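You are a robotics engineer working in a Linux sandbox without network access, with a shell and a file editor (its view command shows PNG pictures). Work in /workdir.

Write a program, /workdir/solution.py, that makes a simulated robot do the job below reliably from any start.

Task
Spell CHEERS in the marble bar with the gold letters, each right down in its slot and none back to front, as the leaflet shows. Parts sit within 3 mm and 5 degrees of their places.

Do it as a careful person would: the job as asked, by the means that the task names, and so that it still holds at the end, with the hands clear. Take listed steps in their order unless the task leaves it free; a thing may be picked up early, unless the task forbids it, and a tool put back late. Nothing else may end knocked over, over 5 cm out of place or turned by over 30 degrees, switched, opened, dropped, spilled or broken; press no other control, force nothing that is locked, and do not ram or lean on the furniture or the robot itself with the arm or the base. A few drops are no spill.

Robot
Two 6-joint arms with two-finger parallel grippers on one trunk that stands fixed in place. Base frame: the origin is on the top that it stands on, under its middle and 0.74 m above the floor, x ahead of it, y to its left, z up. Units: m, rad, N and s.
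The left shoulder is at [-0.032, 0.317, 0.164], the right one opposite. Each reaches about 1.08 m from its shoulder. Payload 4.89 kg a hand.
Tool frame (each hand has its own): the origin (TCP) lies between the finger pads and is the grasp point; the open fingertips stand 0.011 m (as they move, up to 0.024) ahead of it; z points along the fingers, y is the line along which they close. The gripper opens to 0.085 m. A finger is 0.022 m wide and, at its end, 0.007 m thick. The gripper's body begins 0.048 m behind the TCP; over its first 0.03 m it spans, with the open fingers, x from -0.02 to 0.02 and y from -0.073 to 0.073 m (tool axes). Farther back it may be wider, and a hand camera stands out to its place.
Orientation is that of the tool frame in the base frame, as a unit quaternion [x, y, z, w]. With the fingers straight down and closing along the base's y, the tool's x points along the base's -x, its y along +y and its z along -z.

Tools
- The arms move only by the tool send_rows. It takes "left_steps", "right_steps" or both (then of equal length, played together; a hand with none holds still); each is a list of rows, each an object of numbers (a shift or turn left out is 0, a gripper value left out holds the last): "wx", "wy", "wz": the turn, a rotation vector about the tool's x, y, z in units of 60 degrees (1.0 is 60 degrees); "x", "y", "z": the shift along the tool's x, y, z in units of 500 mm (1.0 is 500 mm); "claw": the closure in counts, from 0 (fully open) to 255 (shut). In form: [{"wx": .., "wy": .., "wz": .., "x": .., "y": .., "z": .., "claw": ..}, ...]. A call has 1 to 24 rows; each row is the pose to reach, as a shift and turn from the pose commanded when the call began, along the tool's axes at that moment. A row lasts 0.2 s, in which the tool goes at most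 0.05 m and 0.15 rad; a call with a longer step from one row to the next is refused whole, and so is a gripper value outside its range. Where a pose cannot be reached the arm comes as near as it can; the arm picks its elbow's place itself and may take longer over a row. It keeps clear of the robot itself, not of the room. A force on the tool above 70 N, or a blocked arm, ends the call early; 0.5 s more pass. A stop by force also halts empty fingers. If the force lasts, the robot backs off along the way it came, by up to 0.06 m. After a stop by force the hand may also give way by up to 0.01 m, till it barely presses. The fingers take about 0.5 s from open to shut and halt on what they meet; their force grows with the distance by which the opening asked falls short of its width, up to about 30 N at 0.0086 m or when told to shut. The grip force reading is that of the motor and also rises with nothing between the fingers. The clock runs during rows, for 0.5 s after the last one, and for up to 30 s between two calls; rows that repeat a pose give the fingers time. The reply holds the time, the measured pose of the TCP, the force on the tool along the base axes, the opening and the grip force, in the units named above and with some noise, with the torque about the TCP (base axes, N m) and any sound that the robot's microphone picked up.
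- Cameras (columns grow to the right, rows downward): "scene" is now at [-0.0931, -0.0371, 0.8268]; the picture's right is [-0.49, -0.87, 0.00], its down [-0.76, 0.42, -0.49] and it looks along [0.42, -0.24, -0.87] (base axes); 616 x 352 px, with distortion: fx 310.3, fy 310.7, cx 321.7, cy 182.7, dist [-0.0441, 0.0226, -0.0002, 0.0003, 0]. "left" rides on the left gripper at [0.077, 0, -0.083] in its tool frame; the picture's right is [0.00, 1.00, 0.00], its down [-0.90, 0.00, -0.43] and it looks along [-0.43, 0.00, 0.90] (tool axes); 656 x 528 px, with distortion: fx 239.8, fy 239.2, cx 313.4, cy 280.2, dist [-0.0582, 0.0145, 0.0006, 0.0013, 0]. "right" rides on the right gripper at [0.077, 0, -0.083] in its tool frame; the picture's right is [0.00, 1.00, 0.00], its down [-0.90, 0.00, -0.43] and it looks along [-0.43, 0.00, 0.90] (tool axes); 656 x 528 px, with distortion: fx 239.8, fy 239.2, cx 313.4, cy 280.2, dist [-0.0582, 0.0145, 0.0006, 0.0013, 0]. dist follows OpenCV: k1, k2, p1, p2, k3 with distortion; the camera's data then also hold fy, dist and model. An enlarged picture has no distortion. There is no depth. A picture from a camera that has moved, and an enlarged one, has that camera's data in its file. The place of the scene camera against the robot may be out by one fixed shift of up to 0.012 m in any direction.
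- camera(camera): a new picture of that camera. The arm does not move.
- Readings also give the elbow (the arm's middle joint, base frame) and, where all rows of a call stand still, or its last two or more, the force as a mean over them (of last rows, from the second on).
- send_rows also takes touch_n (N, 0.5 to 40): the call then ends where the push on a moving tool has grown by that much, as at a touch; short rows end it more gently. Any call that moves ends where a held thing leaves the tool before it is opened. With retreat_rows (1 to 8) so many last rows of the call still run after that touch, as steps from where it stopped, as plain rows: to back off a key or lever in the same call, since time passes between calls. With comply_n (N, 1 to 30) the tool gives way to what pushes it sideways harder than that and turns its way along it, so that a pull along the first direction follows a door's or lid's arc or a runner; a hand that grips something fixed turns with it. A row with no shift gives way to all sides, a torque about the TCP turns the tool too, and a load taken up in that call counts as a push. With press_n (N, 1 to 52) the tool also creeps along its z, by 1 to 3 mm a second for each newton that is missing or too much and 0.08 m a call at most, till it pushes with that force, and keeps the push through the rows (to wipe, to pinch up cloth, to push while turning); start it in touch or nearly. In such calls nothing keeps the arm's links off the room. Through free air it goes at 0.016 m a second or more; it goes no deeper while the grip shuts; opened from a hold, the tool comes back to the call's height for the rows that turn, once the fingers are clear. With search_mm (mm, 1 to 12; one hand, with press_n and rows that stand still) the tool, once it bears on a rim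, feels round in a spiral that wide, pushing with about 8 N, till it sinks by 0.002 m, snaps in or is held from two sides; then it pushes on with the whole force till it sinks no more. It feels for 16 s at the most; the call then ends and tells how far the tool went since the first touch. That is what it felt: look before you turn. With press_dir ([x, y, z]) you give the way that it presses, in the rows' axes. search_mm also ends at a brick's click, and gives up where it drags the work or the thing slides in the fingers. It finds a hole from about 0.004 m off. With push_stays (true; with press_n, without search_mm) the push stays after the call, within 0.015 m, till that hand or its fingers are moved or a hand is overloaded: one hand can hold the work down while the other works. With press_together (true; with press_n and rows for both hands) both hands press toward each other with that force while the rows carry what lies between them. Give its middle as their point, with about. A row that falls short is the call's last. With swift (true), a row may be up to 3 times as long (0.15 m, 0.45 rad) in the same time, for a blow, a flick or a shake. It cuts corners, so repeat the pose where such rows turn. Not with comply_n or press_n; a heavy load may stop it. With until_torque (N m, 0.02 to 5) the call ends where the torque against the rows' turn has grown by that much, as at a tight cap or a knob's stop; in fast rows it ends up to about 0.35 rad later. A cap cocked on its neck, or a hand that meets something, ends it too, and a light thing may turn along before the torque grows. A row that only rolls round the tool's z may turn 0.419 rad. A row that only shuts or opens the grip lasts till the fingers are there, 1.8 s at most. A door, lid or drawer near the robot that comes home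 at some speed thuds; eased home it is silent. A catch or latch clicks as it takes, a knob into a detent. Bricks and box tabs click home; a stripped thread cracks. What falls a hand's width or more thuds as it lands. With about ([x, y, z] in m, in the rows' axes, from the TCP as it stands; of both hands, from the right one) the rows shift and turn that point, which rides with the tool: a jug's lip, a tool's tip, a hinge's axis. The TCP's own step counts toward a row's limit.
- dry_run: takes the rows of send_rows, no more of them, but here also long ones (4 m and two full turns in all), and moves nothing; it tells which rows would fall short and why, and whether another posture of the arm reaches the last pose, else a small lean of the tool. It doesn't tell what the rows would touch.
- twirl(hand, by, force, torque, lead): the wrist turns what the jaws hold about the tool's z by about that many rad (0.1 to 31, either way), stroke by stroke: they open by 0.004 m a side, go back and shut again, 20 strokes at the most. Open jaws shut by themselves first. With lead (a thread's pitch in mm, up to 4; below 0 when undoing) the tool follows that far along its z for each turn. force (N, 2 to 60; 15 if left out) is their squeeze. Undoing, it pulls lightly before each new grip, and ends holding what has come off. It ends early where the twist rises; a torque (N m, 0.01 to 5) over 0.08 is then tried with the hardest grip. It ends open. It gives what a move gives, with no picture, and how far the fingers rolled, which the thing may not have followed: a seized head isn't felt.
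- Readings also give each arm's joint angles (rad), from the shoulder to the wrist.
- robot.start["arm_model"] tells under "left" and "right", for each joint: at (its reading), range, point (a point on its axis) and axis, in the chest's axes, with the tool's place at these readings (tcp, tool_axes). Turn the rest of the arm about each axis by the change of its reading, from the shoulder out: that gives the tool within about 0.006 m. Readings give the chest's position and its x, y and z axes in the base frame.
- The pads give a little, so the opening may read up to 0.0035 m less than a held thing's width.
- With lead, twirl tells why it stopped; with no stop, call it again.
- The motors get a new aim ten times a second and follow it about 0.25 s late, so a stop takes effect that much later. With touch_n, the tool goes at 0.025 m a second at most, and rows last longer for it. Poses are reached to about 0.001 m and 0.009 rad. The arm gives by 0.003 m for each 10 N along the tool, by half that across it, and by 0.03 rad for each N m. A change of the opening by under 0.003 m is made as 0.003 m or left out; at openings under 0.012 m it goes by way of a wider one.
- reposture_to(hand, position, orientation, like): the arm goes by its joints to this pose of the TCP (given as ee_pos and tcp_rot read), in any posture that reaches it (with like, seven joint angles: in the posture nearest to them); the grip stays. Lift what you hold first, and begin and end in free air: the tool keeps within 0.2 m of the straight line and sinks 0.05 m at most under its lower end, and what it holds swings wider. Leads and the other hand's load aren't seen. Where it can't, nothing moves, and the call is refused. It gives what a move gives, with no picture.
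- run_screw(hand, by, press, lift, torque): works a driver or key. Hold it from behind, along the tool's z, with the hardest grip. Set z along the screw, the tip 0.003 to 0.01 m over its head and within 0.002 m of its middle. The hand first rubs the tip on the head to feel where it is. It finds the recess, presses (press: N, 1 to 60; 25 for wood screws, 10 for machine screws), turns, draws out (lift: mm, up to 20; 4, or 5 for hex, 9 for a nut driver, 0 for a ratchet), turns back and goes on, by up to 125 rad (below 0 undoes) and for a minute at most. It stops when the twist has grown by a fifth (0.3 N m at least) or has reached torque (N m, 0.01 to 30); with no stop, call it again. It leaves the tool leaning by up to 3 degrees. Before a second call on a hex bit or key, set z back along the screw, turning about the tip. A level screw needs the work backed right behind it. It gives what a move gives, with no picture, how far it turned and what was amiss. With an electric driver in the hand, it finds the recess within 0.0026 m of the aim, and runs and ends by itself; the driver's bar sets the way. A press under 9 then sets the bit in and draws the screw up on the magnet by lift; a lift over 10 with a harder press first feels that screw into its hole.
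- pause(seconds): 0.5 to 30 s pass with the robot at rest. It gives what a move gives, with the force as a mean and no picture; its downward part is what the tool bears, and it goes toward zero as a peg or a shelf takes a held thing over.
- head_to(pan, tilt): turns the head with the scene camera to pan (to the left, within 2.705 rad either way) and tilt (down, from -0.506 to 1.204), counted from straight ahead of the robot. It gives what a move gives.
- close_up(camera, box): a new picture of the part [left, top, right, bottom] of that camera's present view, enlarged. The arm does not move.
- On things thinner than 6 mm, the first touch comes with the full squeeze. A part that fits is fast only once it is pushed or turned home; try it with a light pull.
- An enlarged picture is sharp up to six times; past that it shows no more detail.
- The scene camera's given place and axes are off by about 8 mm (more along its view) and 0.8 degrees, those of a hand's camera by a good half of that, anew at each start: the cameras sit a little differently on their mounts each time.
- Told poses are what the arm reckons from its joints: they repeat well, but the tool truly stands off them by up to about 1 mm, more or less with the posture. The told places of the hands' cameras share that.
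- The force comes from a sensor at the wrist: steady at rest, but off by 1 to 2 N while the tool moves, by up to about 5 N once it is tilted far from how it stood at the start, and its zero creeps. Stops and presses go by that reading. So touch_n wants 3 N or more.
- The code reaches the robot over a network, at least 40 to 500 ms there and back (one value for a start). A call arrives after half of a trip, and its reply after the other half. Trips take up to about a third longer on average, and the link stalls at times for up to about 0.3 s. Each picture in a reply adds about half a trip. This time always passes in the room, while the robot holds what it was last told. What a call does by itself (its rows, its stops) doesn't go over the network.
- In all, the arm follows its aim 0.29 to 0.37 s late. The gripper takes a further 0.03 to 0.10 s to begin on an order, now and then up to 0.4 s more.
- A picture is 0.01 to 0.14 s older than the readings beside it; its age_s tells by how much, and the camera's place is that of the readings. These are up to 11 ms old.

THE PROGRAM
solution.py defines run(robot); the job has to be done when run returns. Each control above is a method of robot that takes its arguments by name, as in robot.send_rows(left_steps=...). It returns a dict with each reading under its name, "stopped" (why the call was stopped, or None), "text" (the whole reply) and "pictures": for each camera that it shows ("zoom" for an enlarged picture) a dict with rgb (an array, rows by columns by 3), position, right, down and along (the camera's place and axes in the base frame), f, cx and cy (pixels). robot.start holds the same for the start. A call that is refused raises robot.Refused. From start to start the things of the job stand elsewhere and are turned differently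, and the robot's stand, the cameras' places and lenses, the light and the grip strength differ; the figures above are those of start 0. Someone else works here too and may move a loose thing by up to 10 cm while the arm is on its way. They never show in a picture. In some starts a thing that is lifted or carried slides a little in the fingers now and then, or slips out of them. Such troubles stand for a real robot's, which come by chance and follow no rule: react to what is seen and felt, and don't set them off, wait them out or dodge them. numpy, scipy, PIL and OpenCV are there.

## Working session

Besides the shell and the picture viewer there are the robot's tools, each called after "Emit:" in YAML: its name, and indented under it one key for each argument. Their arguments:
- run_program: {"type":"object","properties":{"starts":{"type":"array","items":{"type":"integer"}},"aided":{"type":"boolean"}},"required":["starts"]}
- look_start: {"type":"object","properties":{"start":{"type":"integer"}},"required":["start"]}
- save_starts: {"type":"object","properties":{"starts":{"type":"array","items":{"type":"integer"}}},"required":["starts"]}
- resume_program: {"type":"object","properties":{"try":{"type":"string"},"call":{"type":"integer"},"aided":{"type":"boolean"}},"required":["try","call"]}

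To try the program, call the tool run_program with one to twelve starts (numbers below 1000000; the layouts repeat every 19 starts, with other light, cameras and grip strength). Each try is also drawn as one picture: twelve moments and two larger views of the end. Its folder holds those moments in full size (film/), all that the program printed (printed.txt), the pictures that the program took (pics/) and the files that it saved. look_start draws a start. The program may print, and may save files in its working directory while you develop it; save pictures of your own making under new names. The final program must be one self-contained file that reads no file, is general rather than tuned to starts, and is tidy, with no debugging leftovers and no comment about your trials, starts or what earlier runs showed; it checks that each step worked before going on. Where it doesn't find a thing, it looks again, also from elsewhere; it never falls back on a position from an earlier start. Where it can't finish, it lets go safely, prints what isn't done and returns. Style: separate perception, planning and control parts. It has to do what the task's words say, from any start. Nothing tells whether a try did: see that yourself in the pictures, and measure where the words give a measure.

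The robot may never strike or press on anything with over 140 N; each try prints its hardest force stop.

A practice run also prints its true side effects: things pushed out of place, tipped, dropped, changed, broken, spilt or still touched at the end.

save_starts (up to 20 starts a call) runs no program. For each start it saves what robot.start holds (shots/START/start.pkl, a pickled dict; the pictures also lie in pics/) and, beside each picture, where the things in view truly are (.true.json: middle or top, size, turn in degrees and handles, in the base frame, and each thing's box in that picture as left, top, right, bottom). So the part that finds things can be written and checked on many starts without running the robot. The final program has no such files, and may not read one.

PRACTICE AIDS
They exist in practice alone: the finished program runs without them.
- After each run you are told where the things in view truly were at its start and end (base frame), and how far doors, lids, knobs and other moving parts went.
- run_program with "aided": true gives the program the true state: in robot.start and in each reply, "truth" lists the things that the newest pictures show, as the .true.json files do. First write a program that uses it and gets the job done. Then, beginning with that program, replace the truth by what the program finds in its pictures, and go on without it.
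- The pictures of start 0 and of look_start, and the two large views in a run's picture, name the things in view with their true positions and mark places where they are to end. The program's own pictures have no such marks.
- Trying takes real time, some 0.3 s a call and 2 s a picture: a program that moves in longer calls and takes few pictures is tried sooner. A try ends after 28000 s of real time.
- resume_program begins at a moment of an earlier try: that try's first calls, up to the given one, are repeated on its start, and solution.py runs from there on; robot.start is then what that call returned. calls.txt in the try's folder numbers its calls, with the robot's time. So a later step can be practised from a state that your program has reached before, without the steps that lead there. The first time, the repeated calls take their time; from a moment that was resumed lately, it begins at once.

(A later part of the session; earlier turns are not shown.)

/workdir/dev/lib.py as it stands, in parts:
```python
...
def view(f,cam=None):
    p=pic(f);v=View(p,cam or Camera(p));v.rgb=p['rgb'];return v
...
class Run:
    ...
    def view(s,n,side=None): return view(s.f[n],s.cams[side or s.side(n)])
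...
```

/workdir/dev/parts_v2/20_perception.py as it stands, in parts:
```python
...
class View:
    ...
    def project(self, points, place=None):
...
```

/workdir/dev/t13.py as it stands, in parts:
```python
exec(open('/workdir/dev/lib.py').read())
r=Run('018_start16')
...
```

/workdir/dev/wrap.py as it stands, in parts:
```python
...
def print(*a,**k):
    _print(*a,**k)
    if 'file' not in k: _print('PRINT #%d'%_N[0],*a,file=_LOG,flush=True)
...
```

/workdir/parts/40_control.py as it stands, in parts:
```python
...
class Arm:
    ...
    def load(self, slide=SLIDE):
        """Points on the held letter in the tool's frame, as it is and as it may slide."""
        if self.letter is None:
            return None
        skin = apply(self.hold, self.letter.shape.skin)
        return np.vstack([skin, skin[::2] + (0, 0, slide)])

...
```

Emit:
run_program:
  starts: [101,102,103,104,105,106,107,108,109,110,111,112]
  aided: false

```text
start 101: the program ran to its end; ended at 548 s after 306 calls; force stops 0; side effects: none; picture: runs/025_start101/film.png
truly, at the start (base frame, m): marble bar middle [0.177, -0.266, 0.014], turned -92.0 degrees; c-shaped letter middle [0.29, -0.48, 0.054], turned -90.0 degrees; h-shaped letter middle [0.29, -0.556, 0.055], turned -90.0 degrees; e-shaped letter middle [0.29, -0.024, 0.055], turned -90.0 degrees; e-shaped letter middle [0.29, -0.328, 0.055], turned 90.0 degrees; r-shaped letter middle [0.29, -0.176, 0.055], turned -90.0 degrees; s-shaped letter middle [0.29, -0.1, 0.054], turned 90.0 degrees; sign leaflet middle [0.526, -0.33, 0.133], turned -106.0 degrees; t-shaped letter middle [0.29, -0.252, 0.055], turned -90.0 degrees
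truly, at the end (base frame, m): marble bar middle [0.124, -0.086, 0.014], turned -89.0 degrees; c-shaped letter middle [0.121, 0.078, 0.058], turned -89.0 degrees; h-shaped letter middle [0.122, 0.012, 0.059], turned -89.0 degrees; e-shaped letter middle [0.123, -0.053, 0.059], turned -89.0 degrees; e-shaped letter middle [0.124, -0.119, 0.059], turned -89.0 degrees; r-shaped letter middle [0.126, -0.186, 0.059], turned -89.0 degrees; s-shaped letter middle [0.127, -0.251, 0.058], turned -88.0 degrees; sign leaflet middle [0.526, -0.33, 0.133], turned -106.0 degrees; flute leaflet middle [0.539, 0.47, 0.133], turned -90.0 degrees; t-shaped letter middle [0.29, -0.252, 0.055], turned -90.0 degrees; flute bowl middle [0.285, 0.274, 0.076], turned -90.0 degrees; o-shaped letter middle [0.29, -0.404, 0.054], turned -90.0 degrees; flute bowl middle [0.24, 0.202, 0.076], turned -90.0 degrees; flute bowl middle [0.195, 0.276, 0.076], turned -90.0 degrees

start 102: the program ran to its end; ended at 838 s after 453 calls; force stops 0; side effects: flute bowl1 was pushed out of place; picture: runs/025_start102/film.png
truly, at the start (base frame, m): marble bar middle [0.185, -0.338, 0.014], turned -84.0 degrees; c-shaped letter middle [0.29, -0.48, 0.054], turned -90.0 degrees; h-shaped letter middle [0.29, -0.556, 0.055], turned -90.0 degrees; e-shaped letter middle [0.29, -0.024, 0.055], turned -90.0 degrees; e-shaped letter middle [0.29, -0.328, 0.055], turned 90.0 degrees; r-shaped letter middle [0.29, -0.176, 0.055], turned -90.0 degrees; s-shaped letter middle [0.29, -0.1, 0.054], turned 90.0 degrees; t-shaped letter middle [0.29, -0.252, 0.055], turned -90.0 degrees; flute bowl middle [0.24, 0.202, 0.076], turned -90.0 degrees; flute bowl middle [0.285, 0.274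, 0.076], turned -90.0 degrees; sign leaflet middle [0.556, -0.361, 0.133], turned -85.0 degrees
truly, at the end (base frame, m): marble bar middle [0.124, -0.086, 0.014], turned -89.0 degrees; c-shaped letter middle [0.12, 0.079, 0.058], turned -89.0 degrees; h-shaped letter middle [0.121, 0.013, 0.059], turned -89.0 degrees; e-shaped letter middle [0.124, -0.053, 0.059], turned -88.0 degrees; e-shaped letter middle [0.125, -0.119, 0.059], turned -88.0 degrees; r-shaped letter middle [0.127, -0.185, 0.059], turned -89.0 degrees; s-shaped letter middle [0.128, -0.251, 0.058], turned -89.0 degrees; sign leaflet middle [0.556, -0.361, 0.133], turned -85.0 degrees; t-shaped letter middle [0.29, -0.252, 0.055], turned -90.0 degrees; flute leaflet middle [0.539, 0.47, 0.133], turned -90.0 degrees; flute bowl middle [0.285, 0.274, 0.076], turned -90.0 degrees; flute bowl middle [0.25, 0.222, 0.076], turned -57.0 degrees; o-shaped letter middle [0.29, -0.404, 0.054], turned -90.0 degrees; flute bowl middle [0.195, 0.276, 0.076], turned -90.0 degrees
Trouble: the letter C slipped out of the fingers.
Trouble: the fingers shut to 0.015 m instead of 0.047 m.

start 103: the program ran to its end; ended at 525 s after 310 calls; force stops 0; side effects: none; picture: runs/025_start103/film.png
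truly, at the start (base frame, m): marble bar middle [0.176, -0.261, 0.014], turned -91.0 degrees; c-shaped letter middle [0.29, -0.48, 0.054], turned -90.0 degrees; h-shaped letter middle [0.29, -0.556, 0.055], turned -90.0 degrees; e-shaped letter middle [0.29, -0.024, 0.055], turned -90.0 degrees; e-shaped letter middle [0.29, -0.328, 0.055], turned 90.0 degrees; r-shaped letter middle [0.29, -0.176, 0.055], turned -90.0 degrees; s-shaped letter middle [0.29, -0.1, 0.054], turned 90.0 degrees; t-shaped letter middle [0.29, -0.252, 0.055], turned -90.0 degrees; sign leaflet middle [0.525, -0.338, 0.133], turned -82.0 degrees; flute bowl middle [0.24, 0.202, 0.076], turned -90.0 degrees; flute bowl middle [0.285, 0.274, 0.076], turned -90.0 degrees
truly, at the end (base frame, m): marble bar middle [0.125, -0.087, 0.014], turned -89.0 degrees; c-shaped letter middle [0.122, 0.078, 0.058], turned -89.0 degrees; h-shaped letter middle [0.123, 0.012, 0.059], turned -89.0 degrees; e-shaped letter middle [0.124, -0.053, 0.059], turned -89.0 degrees; e-shaped letter middle [0.126, -0.12, 0.059], turned -89.0 degrees; r-shaped letter middle [0.127, -0.185, 0.059], turned -89.0 degrees; s-shaped letter middle [0.128, -0.251, 0.058], turned -89.0 degrees; sign leaflet middle [0.525, -0.338, 0.133], turned -82.0 degrees; flute leaflet middle [0.539, 0.47, 0.133], turned -90.0 degrees; t-shaped letter middle [0.29, -0.252, 0.055], turned -90.0 degrees; flute bowl middle [0.285, 0.274, 0.076], turned -90.0 degrees; o-shaped letter middle [0.29, -0.404, 0.054], turned -90.0 degrees; flute bowl middle [0.24, 0.202, 0.076], turned -90.0 degrees; flute bowl middle [0.195, 0.276, 0.076], turned -90.0 degrees

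start 104: the program ran to its end; ended at 536 s after 308 calls; force stops 0; side effects: none; picture: runs/025_start104/film.png
truly, at the start (base frame, m): marble bar middle [0.211, -0.251, 0.014], turned -85.0 degrees; c-shaped letter middle [0.29, -0.48, 0.054], turned -90.0 degrees; h-shaped letter middle [0.29, -0.556, 0.055], turned -90.0 degrees; e-shaped letter middle [0.29, -0.024, 0.055], turned -90.0 degrees; e-shaped letter middle [0.29, -0.328, 0.055], turned 90.0 degrees; r-shaped letter middle [0.29, -0.176, 0.055], turned -90.0 degrees; s-shaped letter middle [0.29, -0.1, 0.054], turned 90.0 degrees; t-shaped letter middle [0.29, -0.252, 0.055], turned -90.0 degrees; flute bowl middle [0.24, 0.202, 0.076], turned -90.0 degrees; flute bowl middle [0.285, 0.274, 0.076], turned -90.0 degrees
truly, at the end (base frame, m): marble bar middle [0.123, -0.087, 0.014], turned -89.0 degrees; c-shaped letter middle [0.119, 0.079, 0.058], turned -89.0 degrees; h-shaped letter middle [0.121, 0.012, 0.059], turned -88.0 degrees; e-shaped letter middle [0.123, -0.054, 0.059], turned -88.0 degrees; e-shaped letter middle [0.124, -0.12, 0.059], turned -89.0 degrees; r-shaped letter middle [0.126, -0.186, 0.059], turned -89.0 degrees; s-shaped letter middle [0.128, -0.252, 0.058], turned -88.0 degrees; t-shaped letter middle [0.29, -0.252, 0.055], turned -90.0 degrees; flute leaflet middle [0.539, 0.47, 0.133], turned -90.0 degrees; sign leaflet middle [0.536, -0.425, 0.133], turned -88.0 degrees; flute bowl middle [0.285, 0.274, 0.076], turned -90.0 degrees; o-shaped letter middle [0.29, -0.404, 0.054], turned -90.0 degrees; flute bowl middle [0.24, 0.202, 0.076], turned -90.0 degrees; flute bowl middle [0.195, 0.276, 0.076], turned -90.0 degrees

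start 105: the program ran to its end; ended at 537 s after 311 calls; force stops 0; side effects: none; picture: runs/025_start105/film.png
truly, at the start (base frame, m): marble bar middle [0.205, -0.273, 0.014], turned -96.0 degrees; c-shaped letter middle [0.29, -0.48, 0.054], turned -90.0 degrees; h-shaped letter middle [0.29, -0.556, 0.055], turned -90.0 degrees; e-shaped letter middle [0.29, -0.024, 0.055], turned -90.0 degrees; e-shaped letter middle [0.29, -0.328, 0.055], turned 90.0 degrees; r-shaped letter middle [0.29, -0.176, 0.055], turned -90.0 degrees; s-shaped letter middle [0.29, -0.1, 0.054], turned 90.0 degrees; t-shaped letter middle [0.29, -0.252, 0.055], turned -90.0 degrees; flute bowl middle [0.24, 0.202, 0.076], turned -90.0 degrees; flute bowl middle [0.285, 0.274, 0.076], turned -90.0 degrees; sign leaflet middle [0.456, -0.357, 0.133], turned -79.0 degrees
truly, at the end (base frame, m): marble bar middle [0.123, -0.085, 0.014], turned -89.0 degrees; c-shaped letter middle [0.119, 0.079, 0.058], turned -89.0 degrees; h-shaped letter middle [0.12, 0.014, 0.059], turned -89.0 degrees; e-shaped letter middle [0.122, -0.052, 0.059], turned -89.0 degrees; e-shaped letter middle [0.124, -0.118, 0.059], turned -89.0 degrees; r-shaped letter middle [0.125, -0.185, 0.059], turned -89.0 degrees; s-shaped letter middle [0.127, -0.25, 0.058], turned -89.0 degrees; sign leaflet middle [0.456, -0.357, 0.133], turned -79.0 degrees; flute leaflet middle [0.539, 0.47, 0.133], turned -90.0 degrees; t-shaped letter middle [0.29, -0.252, 0.055], turned -90.0 degrees; flute bowl middle [0.285, 0.274, 0.076], turned -90.0 degrees; o-shaped letter middle [0.29, -0.404, 0.054], turned -90.0 degrees; flute bowl middle [0.24, 0.202, 0.076], turned -90.0 degrees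; flute bowl middle [0.195, 0.276, 0.076], turned -90.0 degrees

start 106: the program ran to its end; ended at 495 s after 311 calls; force stops 0; side effects: none; picture: runs/025_start106/film.png
truly, at the start (base frame, m): marble bar middle [0.21, -0.33, 0.014], turned -86.0 degrees; c-shaped letter middle [0.29, -0.48, 0.054], turned -90.0 degrees; h-shaped letter middle [0.29, -0.556, 0.055], turned -90.0 degrees; e-shaped letter middle [0.29, -0.024, 0.055], turned -90.0 degrees; e-shaped letter middle [0.29, -0.328, 0.055], turned 90.0 degrees; r-shaped letter middle [0.29, -0.176, 0.055], turned -90.0 degrees; s-shaped letter middle [0.29, -0.1, 0.054], turned 90.0 degrees; o-shaped letter middle [0.29, -0.404, 0.054], turned -90.0 degrees; sign leaflet middle [0.449, -0.332, 0.133], turned -93.0 degrees; t-shaped letter middle [0.29, -0.252, 0.055], turned -90.0 degrees; flute bowl middle [0.24, 0.202, 0.076], turned -90.0 degrees; flute bowl middle [0.285, 0.274, 0.076], turned -90.0 degrees
truly, at the end (base frame, m): marble bar middle [0.124, -0.087, 0.014], turned -89.0 degrees; c-shaped letter middle [0.121, 0.078, 0.058], turned -88.0 degrees; h-shaped letter middle [0.122, 0.012, 0.059], turned -89.0 degrees; e-shaped letter middle [0.123, -0.053, 0.059], turned -89.0 degrees; e-shaped letter middle [0.125, -0.12, 0.059], turned -88.0 degrees; r-shaped letter middle [0.126, -0.186, 0.059], turned -89.0 degrees; s-shaped letter middle [0.128, -0.251, 0.058], turned -89.0 degrees; sign leaflet middle [0.449, -0.332, 0.133], turned -93.0 degrees; t-shaped letter middle [0.29, -0.252, 0.055], turned -90.0 degrees; flute leaflet middle [0.539, 0.47, 0.133], turned -90.0 degrees; flute bowl middle [0.285, 0.274, 0.076], turned -90.0 degrees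; o-shaped letter middle [0.29, -0.404, 0.054], turned -90.0 degrees; flute bowl middle [0.24, 0.202, 0.076], turned -90.0 degrees; flute bowl middle [0.195, 0.276, 0.076], turned -90.0 degrees

start 107: the program ran to its end; ended at 597 s after 313 calls; force stops 0; side effects: none; picture: runs/025_start107/film.png
truly, at the start (base frame, m): marble bar middle [0.193, -0.357, 0.014], turned -100.0 degrees; c-shaped letter middle [0.29, -0.53, 0.054], turned -90.0 degrees; h-shaped letter middle [0.29, -0.606, 0.055], turned -90.0 degrees; e-shaped letter middle [0.29, -0.074, 0.055], turned -90.0 degrees; e-shaped letter middle [0.29, -0.378, 0.055], turned 90.0 degrees; r-shaped letter middle [0.29, -0.226, 0.055], turned -90.0 degrees; s-shaped letter middle [0.29, -0.15, 0.054], turned 90.0 degrees; flute bowl middle [0.24, 0.152, 0.076], turned -90.0 degrees; t-shaped letter middle [0.29, -0.302, 0.055], turned -90.0 degrees; flute bowl middle [0.285, 0.224, 0.076], turned -90.0 degrees; sign leaflet middle [0.59, -0.406, 0.133], turned -83.0 degrees
truly, at the end (base frame, m): marble bar middle [0.125, -0.085, 0.014], turned -89.0 degrees; c-shaped letter middle [0.123, 0.08, 0.058], turned -90.0 degrees; h-shaped letter middle [0.124, 0.014, 0.059], turned -90.0 degrees; e-shaped letter middle [0.124, -0.052, 0.059], turned -90.0 degrees; e-shaped letter middle [0.125, -0.118, 0.059], turned -90.0 degrees; r-shaped letter middle [0.126, -0.184, 0.059], turned -89.0 degrees; s-shaped letter middle [0.127, -0.25, 0.058], turned -90.0 degrees; flute leaflet middle [0.539, 0.42, 0.133], turned -90.0 degrees; t-shaped letter middle [0.29, -0.302, 0.055], turned -90.0 degrees; sign leaflet middle [0.59, -0.406, 0.133], turned -83.0 degrees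; flute bowl middle [0.285, 0.224, 0.076], turned -90.0 degrees; flute bowl middle [0.24, 0.152, 0.076], turned -90.0 degrees; o-shaped letter middle [0.29, -0.454, 0.054], turned -90.0 degrees; flute bowl middle [0.195, 0.226, 0.076], turned -90.0 degrees

start 108: the program ran to its end; ended at 630 s after 309 calls; force stops 0; side effects: none; picture: runs/025_start108/film.png
truly, at the start (base frame, m): marble bar middle [0.223, -0.279, 0.014], turned -89.0 degrees; c-shaped letter middle [0.29, -0.48, 0.054], turned -90.0 degrees; h-shaped letter middle [0.29, -0.556, 0.055], turned -90.0 degrees; e-shaped letter middle [0.29, -0.024, 0.055], turned -90.0 degrees; e-shaped letter middle [0.29, -0.328, 0.055], turned 90.0 degrees; r-shaped letter middle [0.29, -0.176, 0.055], turned -90.0 degrees; s-shaped letter middle [0.29, -0.1, 0.054], turned 90.0 degrees; sign leaflet middle [0.569, -0.179, 0.133], turned -103.0 degrees; t-shaped letter middle [0.29, -0.252, 0.055], turned -90.0 degrees; o-shaped letter middle [0.29, -0.404, 0.054], turned -90.0 degrees; flute bowl middle [0.24, 0.202, 0.076], turned -90.0 degrees
truly, at the end (base frame, m): marble bar middle [0.123, -0.086, 0.014], turned -88.0 degrees; c-shaped letter middle [0.118, 0.079, 0.058], turned -89.0 degrees; h-shaped letter middle [0.12, 0.012, 0.059], turned -88.0 degrees; e-shaped letter middle [0.122, -0.053, 0.059], turned -89.0 degrees; e-shaped letter middle [0.124, -0.119, 0.059], turned -89.0 degrees; r-shaped letter middle [0.126, -0.185, 0.059], turned -88.0 degrees; s-shaped letter middle [0.128, -0.251, 0.058], turned -88.0 degrees; sign leaflet middle [0.569, -0.179, 0.133], turned -103.0 degrees; flute leaflet middle [0.539, 0.47, 0.133], turned -90.0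 degrees; t-shaped letter middle [0.29, -0.252, 0.055], turned -90.0 degrees; flute bowl middle [0.285, 0.274, 0.076], turned -90.0 degrees; flute bowl middle [0.24, 0.202, 0.076], turned -90.0 degrees; o-shaped letter middle [0.29, -0.404, 0.054], turned -90.0 degrees; flute bowl middle [0.195, 0.276, 0.076], turned -90.0 degrees

start 109: the program ran to its end; ended at 531 s after 318 calls; force stops 0; side effects: none; picture: runs/025_start109/film.png
truly, at the start (base frame, m): marble bar middle [0.202, -0.313, 0.014], turned -89.0 degrees; c-shaped letter middle [0.29, -0.48, 0.054], turned -90.0 degrees; h-shaped letter middle [0.29, -0.556, 0.055], turned -90.0 degrees; e-shaped letter middle [0.29, -0.024, 0.055], turned -90.0 degrees; e-shaped letter middle [0.29, -0.328, 0.055], turned 90.0 degrees; r-shaped letter middle [0.29, -0.176, 0.055], turned -90.0 degrees; s-shaped letter middle [0.29, -0.1, 0.054], turned 90.0 degrees; t-shaped letter middle [0.29, -0.252, 0.055], turned -90.0 degrees; flute bowl middle [0.24, 0.202, 0.076], turned -90.0 degrees; sign leaflet middle [0.499, -0.372, 0.133], turned -109.0 degrees; flute bowl middle [0.285, 0.274, 0.076], turned -90.0 degrees
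truly, at the end (base frame, m): marble bar middle [0.125, -0.086, 0.014], turned -89.0 degrees; c-shaped letter middle [0.122, 0.079, 0.058], turned -89.0 degrees; h-shaped letter middle [0.123, 0.013, 0.059], turned -88.0 degrees; e-shaped letter middle [0.125, -0.054, 0.059], turned -89.0 degrees; e-shaped letter middle [0.126, -0.12, 0.059], turned -89.0 degrees; r-shaped letter middle [0.127, -0.186, 0.059], turned -89.0 degrees; s-shaped letter middle [0.129, -0.252, 0.058], turned -89.0 degrees; sign leaflet middle [0.499, -0.372, 0.133], turned -109.0 degrees; t-shaped letter middle [0.29, -0.252, 0.055], turned -90.0 degrees; flute leaflet middle [0.539, 0.47, 0.133], turned -90.0 degrees; flute bowl middle [0.285, 0.274, 0.076], turned -90.0 degrees; o-shaped letter middle [0.29, -0.404, 0.054], turned -90.0 degrees; flute bowl middle [0.24, 0.202, 0.076], turned -90.0 degrees; flute bowl middle [0.195, 0.276, 0.076], turned -90.0 degrees

start 110: the program ran to its end; ended at 478 s after 294 calls; force stops 0; side effects: none; picture: runs/025_start110/film.png
truly, at the start (base frame, m): marble bar middle [0.184, -0.243, 0.014], turned -81.0 degrees; c-shaped letter middle [0.29, -0.48, 0.054], turned -90.0 degrees; h-shaped letter middle [0.29, -0.556, 0.055], turned -90.0 degrees; e-shaped letter middle [0.29, -0.024, 0.055], turned -90.0 degrees; e-shaped letter middle [0.29, -0.328, 0.055], turned 90.0 degrees; r-shaped letter middle [0.29, -0.176, 0.055], turned -90.0 degrees; s-shaped letter middle [0.29, -0.1, 0.054], turned 90.0 degrees; t-shaped letter middle [0.29, -0.252, 0.055], turned -90.0 degrees; sign leaflet middle [0.495, -0.344, 0.133], turned -90.0 degrees; flute bowl middle [0.24, 0.202, 0.076], turned -90.0 degrees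; flute bowl middle [0.285, 0.274, 0.076], turned -90.0 degrees
truly, at the end (base frame, m): marble bar middle [0.122, -0.085, 0.014], turned -85.0 degrees; c-shaped letter middle [0.108, 0.079, 0.058], turned -85.0 degrees; h-shaped letter middle [0.114, 0.013, 0.059], turned -85.0 degrees; e-shaped letter middle [0.119, -0.053, 0.059], turned -85.0 degrees; e-shaped letter middle [0.124, -0.119, 0.059], turned -85.0 degrees; r-shaped letter middle [0.13, -0.184, 0.059], turned -85.0 degrees; s-shaped letter middle [0.135, -0.25, 0.058], turned -85.0 degrees; sign leaflet middle [0.495, -0.344, 0.133], turned -90.0 degrees; flute leaflet middle [0.539, 0.47, 0.133], turned -90.0 degrees; t-shaped letter middle [0.29, -0.252, 0.055], turned -90.0 degrees; flute bowl middle [0.285, 0.274, 0.076], turned -90.0 degrees; o-shaped letter middle [0.29, -0.404, 0.054], turned -90.0 degrees; flute bowl middle [0.24, 0.202, 0.076], turned -90.0 degrees; flute bowl middle [0.195, 0.276, 0.076], turned -90.0 degrees

start 111: the program ran to its end; ended at 497 s after 313 calls; force stops 0; side effects: none; picture: runs/025_start111/film.png
truly, at the start (base frame, m): marble bar middle [0.185, -0.313, 0.014], turned -89.0 degrees; c-shaped letter middle [0.29, -0.48, 0.054], turned -90.0 degrees; h-shaped letter middle [0.29, -0.556, 0.055], turned -90.0 degrees; e-shaped letter middle [0.29, -0.024, 0.055], turned -90.0 degrees; e-shaped letter middle [0.29, -0.328, 0.055], turned 90.0 degrees; r-shaped letter middle [0.29, -0.176, 0.055], turned -90.0 degrees; s-shaped letter middle [0.29, -0.1, 0.054], turned 90.0 degrees; t-shaped letter middle [0.29, -0.252, 0.055], turned -90.0 degrees; flute bowl middle [0.24, 0.202, 0.076], turned -90.0 degrees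; flute bowl middle [0.285, 0.274, 0.076], turned -90.0 degrees
truly, at the end (base frame, m): marble bar middle [0.125, -0.086, 0.014], turned -89.0 degrees; c-shaped letter middle [0.123, 0.078, 0.058], turned -89.0 degrees; h-shaped letter middle [0.124, 0.013, 0.059], turned -89.0 degrees; e-shaped letter middle [0.125, -0.053, 0.059], turned -89.0 degrees; e-shaped letter middle [0.126, -0.119, 0.059], turned -89.0 degrees; r-shaped letter middle [0.126, -0.185, 0.059], turned -89.0 degrees; s-shaped letter middle [0.127, -0.251, 0.058], turned -89.0 degrees; t-shaped letter middle [0.29, -0.252, 0.055], turned -90.0 degrees; flute leaflet middle [0.539, 0.47, 0.133], turned -90.0 degrees; sign leaflet middle [0.584, -0.396, 0.133], turned -96.0 degrees; flute bowl middle [0.285, 0.274, 0.076], turned -90.0 degrees; o-shaped letter middle [0.29, -0.404, 0.054], turned -90.0 degrees; flute bowl middle [0.24, 0.202, 0.076], turned -90.0 degrees; flute bowl middle [0.195, 0.276, 0.076], turned -90.0 degrees

start 112: the program ran to its end; ended at 497 s after 312 calls; force stops 0; side effects: none; picture: runs/025_start112/film.png
truly, at the start (base frame, m): marble bar middle [0.217, -0.308, 0.014], turned -89.0 degrees; c-shaped letter middle [0.29, -0.48, 0.054], turned -90.0 degrees; h-shaped letter middle [0.29, -0.556, 0.055], turned -90.0 degrees; e-shaped letter middle [0.29, -0.024, 0.055], turned -90.0 degrees; e-shaped letter middle [0.29, -0.328, 0.055], turned 90.0 degrees; r-shaped letter middle [0.29, -0.176, 0.055], turned -90.0 degrees; s-shaped letter middle [0.29, -0.1, 0.054], turned 90.0 degrees; sign leaflet middle [0.548, -0.197, 0.133], turned -106.0 degrees; t-shaped letter middle [0.29, -0.252, 0.055], turned -90.0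 degrees; flute bowl middle [0.24, 0.202, 0.076], turned -90.0 degrees; flute bowl middle [0.285, 0.274, 0.076], turned -90.0 degrees; o-shaped letter middle [0.29, -0.404, 0.054], turned -90.0 degrees; flute bowl middle [0.195, 0.276, 0.076], turned -90.0 degrees
truly, at the end (base frame, m): marble bar middle [0.123, -0.086, 0.014], turned -89.0 degrees; c-shaped letter middle [0.12, 0.079, 0.058], turned -89.0 degrees; h-shaped letter middle [0.121, 0.012, 0.059], turned -89.0 degrees; e-shaped letter middle [0.123, -0.054, 0.059], turned -89.0 degrees; e-shaped letter middle [0.125, -0.119, 0.059], turned -89.0 degrees; r-shaped letter middle [0.126, -0.186, 0.059], turned -88.0 degrees; s-shaped letter middle [0.128, -0.252, 0.058], turned -88.0 degrees; sign leaflet middle [0.548, -0.197, 0.133], turned -106.0 degrees; t-shaped letter middle [0.29, -0.252, 0.055], turned -90.0 degrees; flute leaflet middle [0.539, 0.47, 0.133], turned -90.0 degrees; flute bowl middle [0.285, 0.274, 0.076], turned -90.0 degrees; o-shaped letter middle [0.29, -0.404, 0.054], turned -90.0 degrees; flute bowl middle [0.24, 0.202, 0.076], turned -90.0 degrees; flute bowl middle [0.195, 0.276, 0.076], turned -90.0 degrees
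```

```bash
cd /workdir; sed -n '/read_rack/,/set_letter/p' runs/025_start102/log.txt | cut -c1-250 | head -70
```

```text
read_rack #49-61 [J] -> None 
    find_bar #67-67  -> (123.5 -83.1 28.0 | 0.0 0.0 -88.5) 
  locate_bar #63-67 [J right] -> V67 (123.5 -83.1 28.0 | 0.0 0.0 -88.5)
calibrate #63-76  -> [V67 V70 V73 V76] (-2.8 2.1 1.2 | 0.2 0.0 0.3)(124.8 -84.8 28.0 | 0.0 0.0 -88.7)
    approach #76-80 [J right C(291.0 -480.8 22.8 | -0.1 0.1 -90.1) G14(-12.0 0.0 56.0 | 180.0 0.0 -0.0)] -> True 
      feel #84-85 [right (290.8 -466.1 78.8 | -179.7 0.1 -90.1) 6] -> False (291.0 -466.4 78.8 | 180.0 -0.2 -89.8) F [0.  0.9 0. ]
    close_on #80-89  -> None C(291.0 -478.0 22.8 | 0.3 0.1 -90.1) mid [ 0.2909 -0.4781  0.0533] 
  pick_up #76-91 [J C(290.6 -477.5 75.1 | 0.3 0.1 -90.1) g] -> [right True] 
         carry #92 290,-466,131 249,-466,136 249,-326,136 250,-186,136 250,-47,136 250,93,136 177,93,129
         @94 send_rows {} ['stopped in row 5 (right hand): the held thing left the tool; the commanded pose is now the measured one', 'F [0.0, 0.8, 0.3] T [-0.1, -0.02, 0.01] w 0.0 at [0.2298, 0.0931, 0.1341]']
      !! bring #94 Trouble('the letter C slipped out of the fingers')
    !! put_in #94 Trouble('the letter C slipped out of the fingers')
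PRINT #94 Trouble: the letter C slipped out of the fingers.
  back_off #94-98 [J] -> None 
    find_bar #117-117  -> (124.2 -85.8 28.0 | 0.0 0.0 -88.9) 
    gold_lumps #117-117  -> [[0.1972 0.1342 0.0158]] 
    find_loose #117-117  -> [(183.8 114.4 7.0 | 90.0 0.0 156.2) 0.9337] 
  find #98-117  -> None C(183.8 114.4 7.0 | 90.0 0.0 156.2) mid [0.1961 0.1423 0.007 ] 
  pick_up #117-117 [J C(183.8 114.4 7.0 | 90.0 0.0 156.2) g] -> [None None] 
      approach #117-120 [J left C(183.8 114.4 7.0 | 90.0 0.0 156.2) G47(-1.5 18.1 19.1 | 0.0 72.8 -90.0)] -> True 
        feel #124-125 [left (192.6 131.4 25.1 | 180.0 17.3 -113.8) 6] -> False (192.2 131.5 24.8 | -179.8 17.1 -113.8) F [-1.1 -0.6  0.8]
           @129 send_rows {} ['F [-2.0, 0.7, 8.7] T [0.03, -0.12, -0.04] w 0.0155 at [0.1923, 0.1314, 0.0263]']
        !! close_on #129 Trouble('the fingers shut to 0.015 m instead of 0.047 m')
      !! pick_up #129 Trouble('the fingers shut to 0.015 m instead of 0.047 m')
    !! lay_straight #129 Trouble('the fingers shut to 0.015 m instead of 0.047 m')
PRINT #129 Trouble: the fingers shut to 0.015 m instead of 0.047 m.
  back_off #129-133 [J] -> None 
    find_bar #150-150  -> None 
    gold_lumps #150-150  -> [[0.1856 0.1332 0.016 ]] 
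    find_loose #150-150  -> [(183.2 109.1 7.0 | 90.0 0.0 -174.8) 0.9782] 
  find #133-150  -> None C(183.2 109.1 7.0 | 90.0 0.0 -174.8) mid [0.1804 0.1395 0.007 ] 
  pick_up #150-150 [J C(183.2 109.1 7.0 | 90.0 0.0 -174.8) g] -> [None None] 
    pick_up #150-150 [J C(183.2 109.1 7.0 | 90.0 0.0 -174.8) g] -> [None None] 
  lay_straight #150-150 [J C(183.2 109.1 7.0 | 90.0 0.0 -174.8)] -> False 
    feel #157-158 [left (165.2 140.2 30.6 | -180.0 20.1 -67.7) 4] -> False (165.4 141.0 31.1 | -180.0 19.8 -67.6) F [-0.6 -1.5  0.8]
    feel #158-159 [left (205.5 42.1 31.1 | -180.0 20.1 -67.7) 8] -> False (205.8 41.3 30.7 | 179.9 20.3 -67.6) F [-0.6 -0.6  0.3]
  shove #150-160 [J C(223.6 9.4 6.6 | 90.0 0.0 -174.8)] -> True 
  back_off #160-164 [J] -> None 
    find_bar #183-183  -> (124.2 -84.9 28.0 | 0.0 0.0 -88.4) 
    gold_lumps #183-183  -> [[0.2153 0.0486 0.0159]] 
    find_loose #183-183  -> [(230.5 29.4 7.0 | 90.0 0.0 -132.2) 0.9746] 
  find #164-183  -> None C(230.5 29.4 7.0 | 90.0 0.0 -132.2) mid [0.2079 0.0498 0.007 ] 
    approach #187-190 [J left C(230.5 29.4 7.0 | 90.0 0.0 -132.2) G56(0.0 14.1 3.5 | 90.0 -90.0 0.0)] -> True 
      feel #194-195 [left (227.9 31.1 21.3 | 179.9 0.0 138.0) 6] -> False (227.7 31.6 21.5 | 179.9 0.3 137.5) F [-0.4 -0.4  0.5]
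    close_on #190-199  -> None C(230.5 28.8 7.2 | 90.0 0.1 -132.0) mid [0.2078 0.0492 0.0072] 
  pick_up #183-201 [J C(230.7 28.8 58.7 | 90.1 -0.1 -132.0) g] -> [left False] 
       carry #202 228,31,73 228,31,181 228,31,181 229,30,181 229,30,181 229,29,181 230,29,181 230,28,181 230,28,181
    find_in_hand #215-215  -> [(-3.6 0.4 13.3 | -90.7 0.3 -90.6) 0.9926] 
    approach #215-219 [J right C(229.5 21.6 169.2 | 44.8 -0.3 0.3) G14(-12.0 0.0 56.0 | 180.0 0.0 -0.0)] -> True 
      feel #223-224 [right (218.4 -18.0 208.6 | -134.6 0.2 -0.1) 6] -> False (218.1 -18.2 208.9 | -134.6 -0.3 -0.1) F [-2.8  1.7  2.1]
    close_on #219-228  -> None C(229.4 21.5 169.1 | 44.7 -0.2 0.4) mid [0.2294 0.0001 0.1907] 
  hand_over #201-232 [J left (119.6 80.0 28.0 | 0.0 0.0 -88.4)] -> right 
         carry #233 219,-18,208 220,-18,208 220,4,208 220,27,208 220,49,208 220,71,208 220,93,208 175,94,129
      track_bar #236-236 [J V236 0] -> True (124.2 -85.3 28.0 | 0.0 0.0 -88.4)
      find_in_hand #242-242  -> [(11.5 -0.2 54.7 | 180.0 -0.3 -0.3) 0.9917] 
    bring #232-242  -> V240 C(175.1 82.0 74.0 | -0.4 0.3 -88.4) mid [0.1753 0.0819 0.1045] (321.6 86.0 348.3 | 179.5 48.8 1.4)
      feel #243-244 [right (119.0 91.5 115.7 | -180.0 -0.3 -88.6) 6] -> False (118.8 91.2 115.5 | 180.0 -0.3 -88.5) F [-0.5  0.6 -0.3]
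      find_in_hand #245-245  -> [(10.5 -0.2 56.3 | 180.0 -0.1 -0.3) 0.9999] 
    line_up #242-245  -> True C(119.3 80.4 59.3 | -0.0 -0.2 -88.3) mid [0.1193 0.0805 0.0898] [435.9949  90.7867 345.9   ](124.2 -85.3 28.0 | 0.0 0.0 -88.4)
           @249 send_rows {'touch_n': 5} ["stopped in row 7 (right hand): the force on the tool changed by as much as was asked; the commanded pose now lies on the row's line, as far along as t", 'F [-1.1, 0.8, 0.6] T [-0.07, -0.2, -0.01] w 0.0141 at
      feel #248-249 [right (119.0 90.2 80.2 | -180.0 -0.1 -88.6) 5] -> True (119.0 90.4 84.1 | -179.8 0.1 -89.0) F [-1.1  0.8  0.6]
      find_in_hand #250-250  -> [(10.8 -0.2 55.8 | 180.0 0.1 -0.3) 0.9999] 
    lower #245-250  -> True C(119.6 79.7 28.2 | 0.2 0.0 -88.8) mid [0.1195 0.0797 0.0587] [435.9949  90.7867 345.9   ](124.2 -85.3 28.0 | 0.0 0.0 -88.4)
    recognise #253-253  -> [C(119.4 79.6 28.0 | 0.0 -0.1 -88.4) 0.9995 0.1935] 
  put_in #232-253 [J right 0] -> None 
set_letter #76-253 [J 0] -> None 
```

View /workdir/runs/025_start102/film.png

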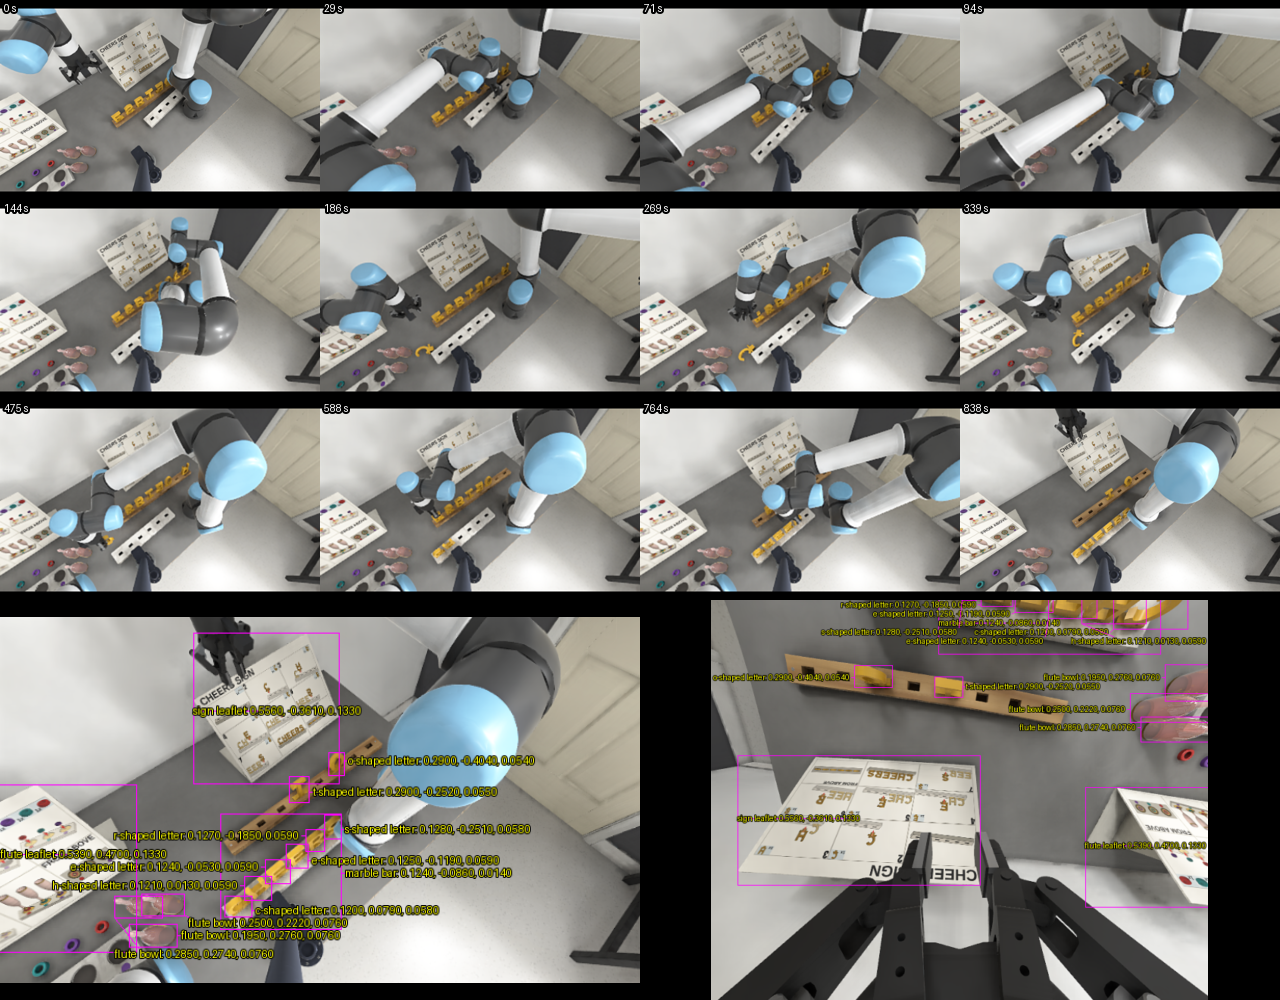

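```bash
cd /workdir; python3 - <<'EOF'
import json,glob
for f in glob.glob('shots/1/pics/*scene.true.json')+glob.glob('shots/4/pics/*scene.true.json'):
    T=json.load(open(f));T=T if isinstance(T,list) else T.get('things',T)
    for t in T:
        if 'flute' in t['name']: print(t)
EOF
cat dev/mont.py; cat > /tmp/a.py <<'EOF'
exec(open('/workdir/dev/lib.py').read())
r=Run('025_start102');ns=[n for n in r.f if 98<=n<=184];print(ns)
ims=[]
for n in [ns[0],ns[1],ns[5],ns[6],ns[7],ns[11]]:
    v=r.view(n);im=v.rgb[:,:,::-1].copy()
    for z in (0.0,.076,.152):
        a=np.linspace(0,6.3,40);p=v.project(np.column_stack([.24+.03*np.cos(a),.202+.03*np.sin(a),0*a+z]))
        cv2.polylines(im,[p.astype(np.int32)],False,(0,255,0),1)
    cv2.putText(im,str(n),(5,25),0,1,(0,0,255),2);ims.append(im)
cv2.imwrite('m1.png',np.vstack([np.hstack(ims[:3]),np.hstack(ims[3:])]))
EOF
python3 /tmp/a.py
```

```text
{'name': 'flute bowl', 'centre': [0.24, 0.202, 0.076], 'size': [0.048, 0.048, 0.152], 'yaw': -90.0, 'tilt': 180, 'foot_top_z': [0.0, 0.152]}
{'name': 'flute bowl', 'centre': [0.285, 0.274, 0.076], 'size': [0.048, 0.048, 0.152], 'yaw': -90.0, 'tilt': 180, 'foot_top_z': [0.0, 0.152]}
{'name': 'flute bowl', 'centre': [0.24, 0.152, 0.076], 'size': [0.048, 0.048, 0.152], 'yaw': -90.0, 'tilt': 180, 'foot_top_z': [0.0, 0.152], 'box': [209, 345, 229, 371]}
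{'name': 'flute bowl', 'centre': [0.285, 0.224, 0.076], 'size': [0.048, 0.048, 0.152], 'yaw': -90.0, 'tilt': 180, 'foot_top_z': [0.0, 0.152]}
import cv2,numpy as np,sys
def mont(ims,n=3,out='/workdir/m1.png',size=None):
    ims=[cv2.imread(f) if isinstance(f,str) else f for f in ims]
    if size: ims=[cv2.resize(i,size,interpolation=cv2.INTER_AREA) for i in ims]
    h=max(i.shape[0] for i in ims);w=max(i.shape[1] for i in ims)
    ims=[cv2.copyMakeBorder(i if i.ndim==3 else cv2.cvtColor(i,cv2.COLOR_GRAY2BGR),0,h-i.shape[0]+2,0,w-i.shape[1]+2,0) for i in ims]
    while len(ims)%n: ims.append(ims[0]*0)
    cv2.imwrite(out,np.vstack([np.hstack(ims[r*n:r*n+n]) for r in range(len(ims)//n)]))
if __name__=='__main__':
    s=float(sys.argv[2]);mont(sys.argv[3:],int(sys.argv[1]),size=(int(656*s),int(528*s)))
[103, 106, 109, 113, 117, 121, 138, 141, 144, 147, 150, 169, 172, 175, 179, 183]
```

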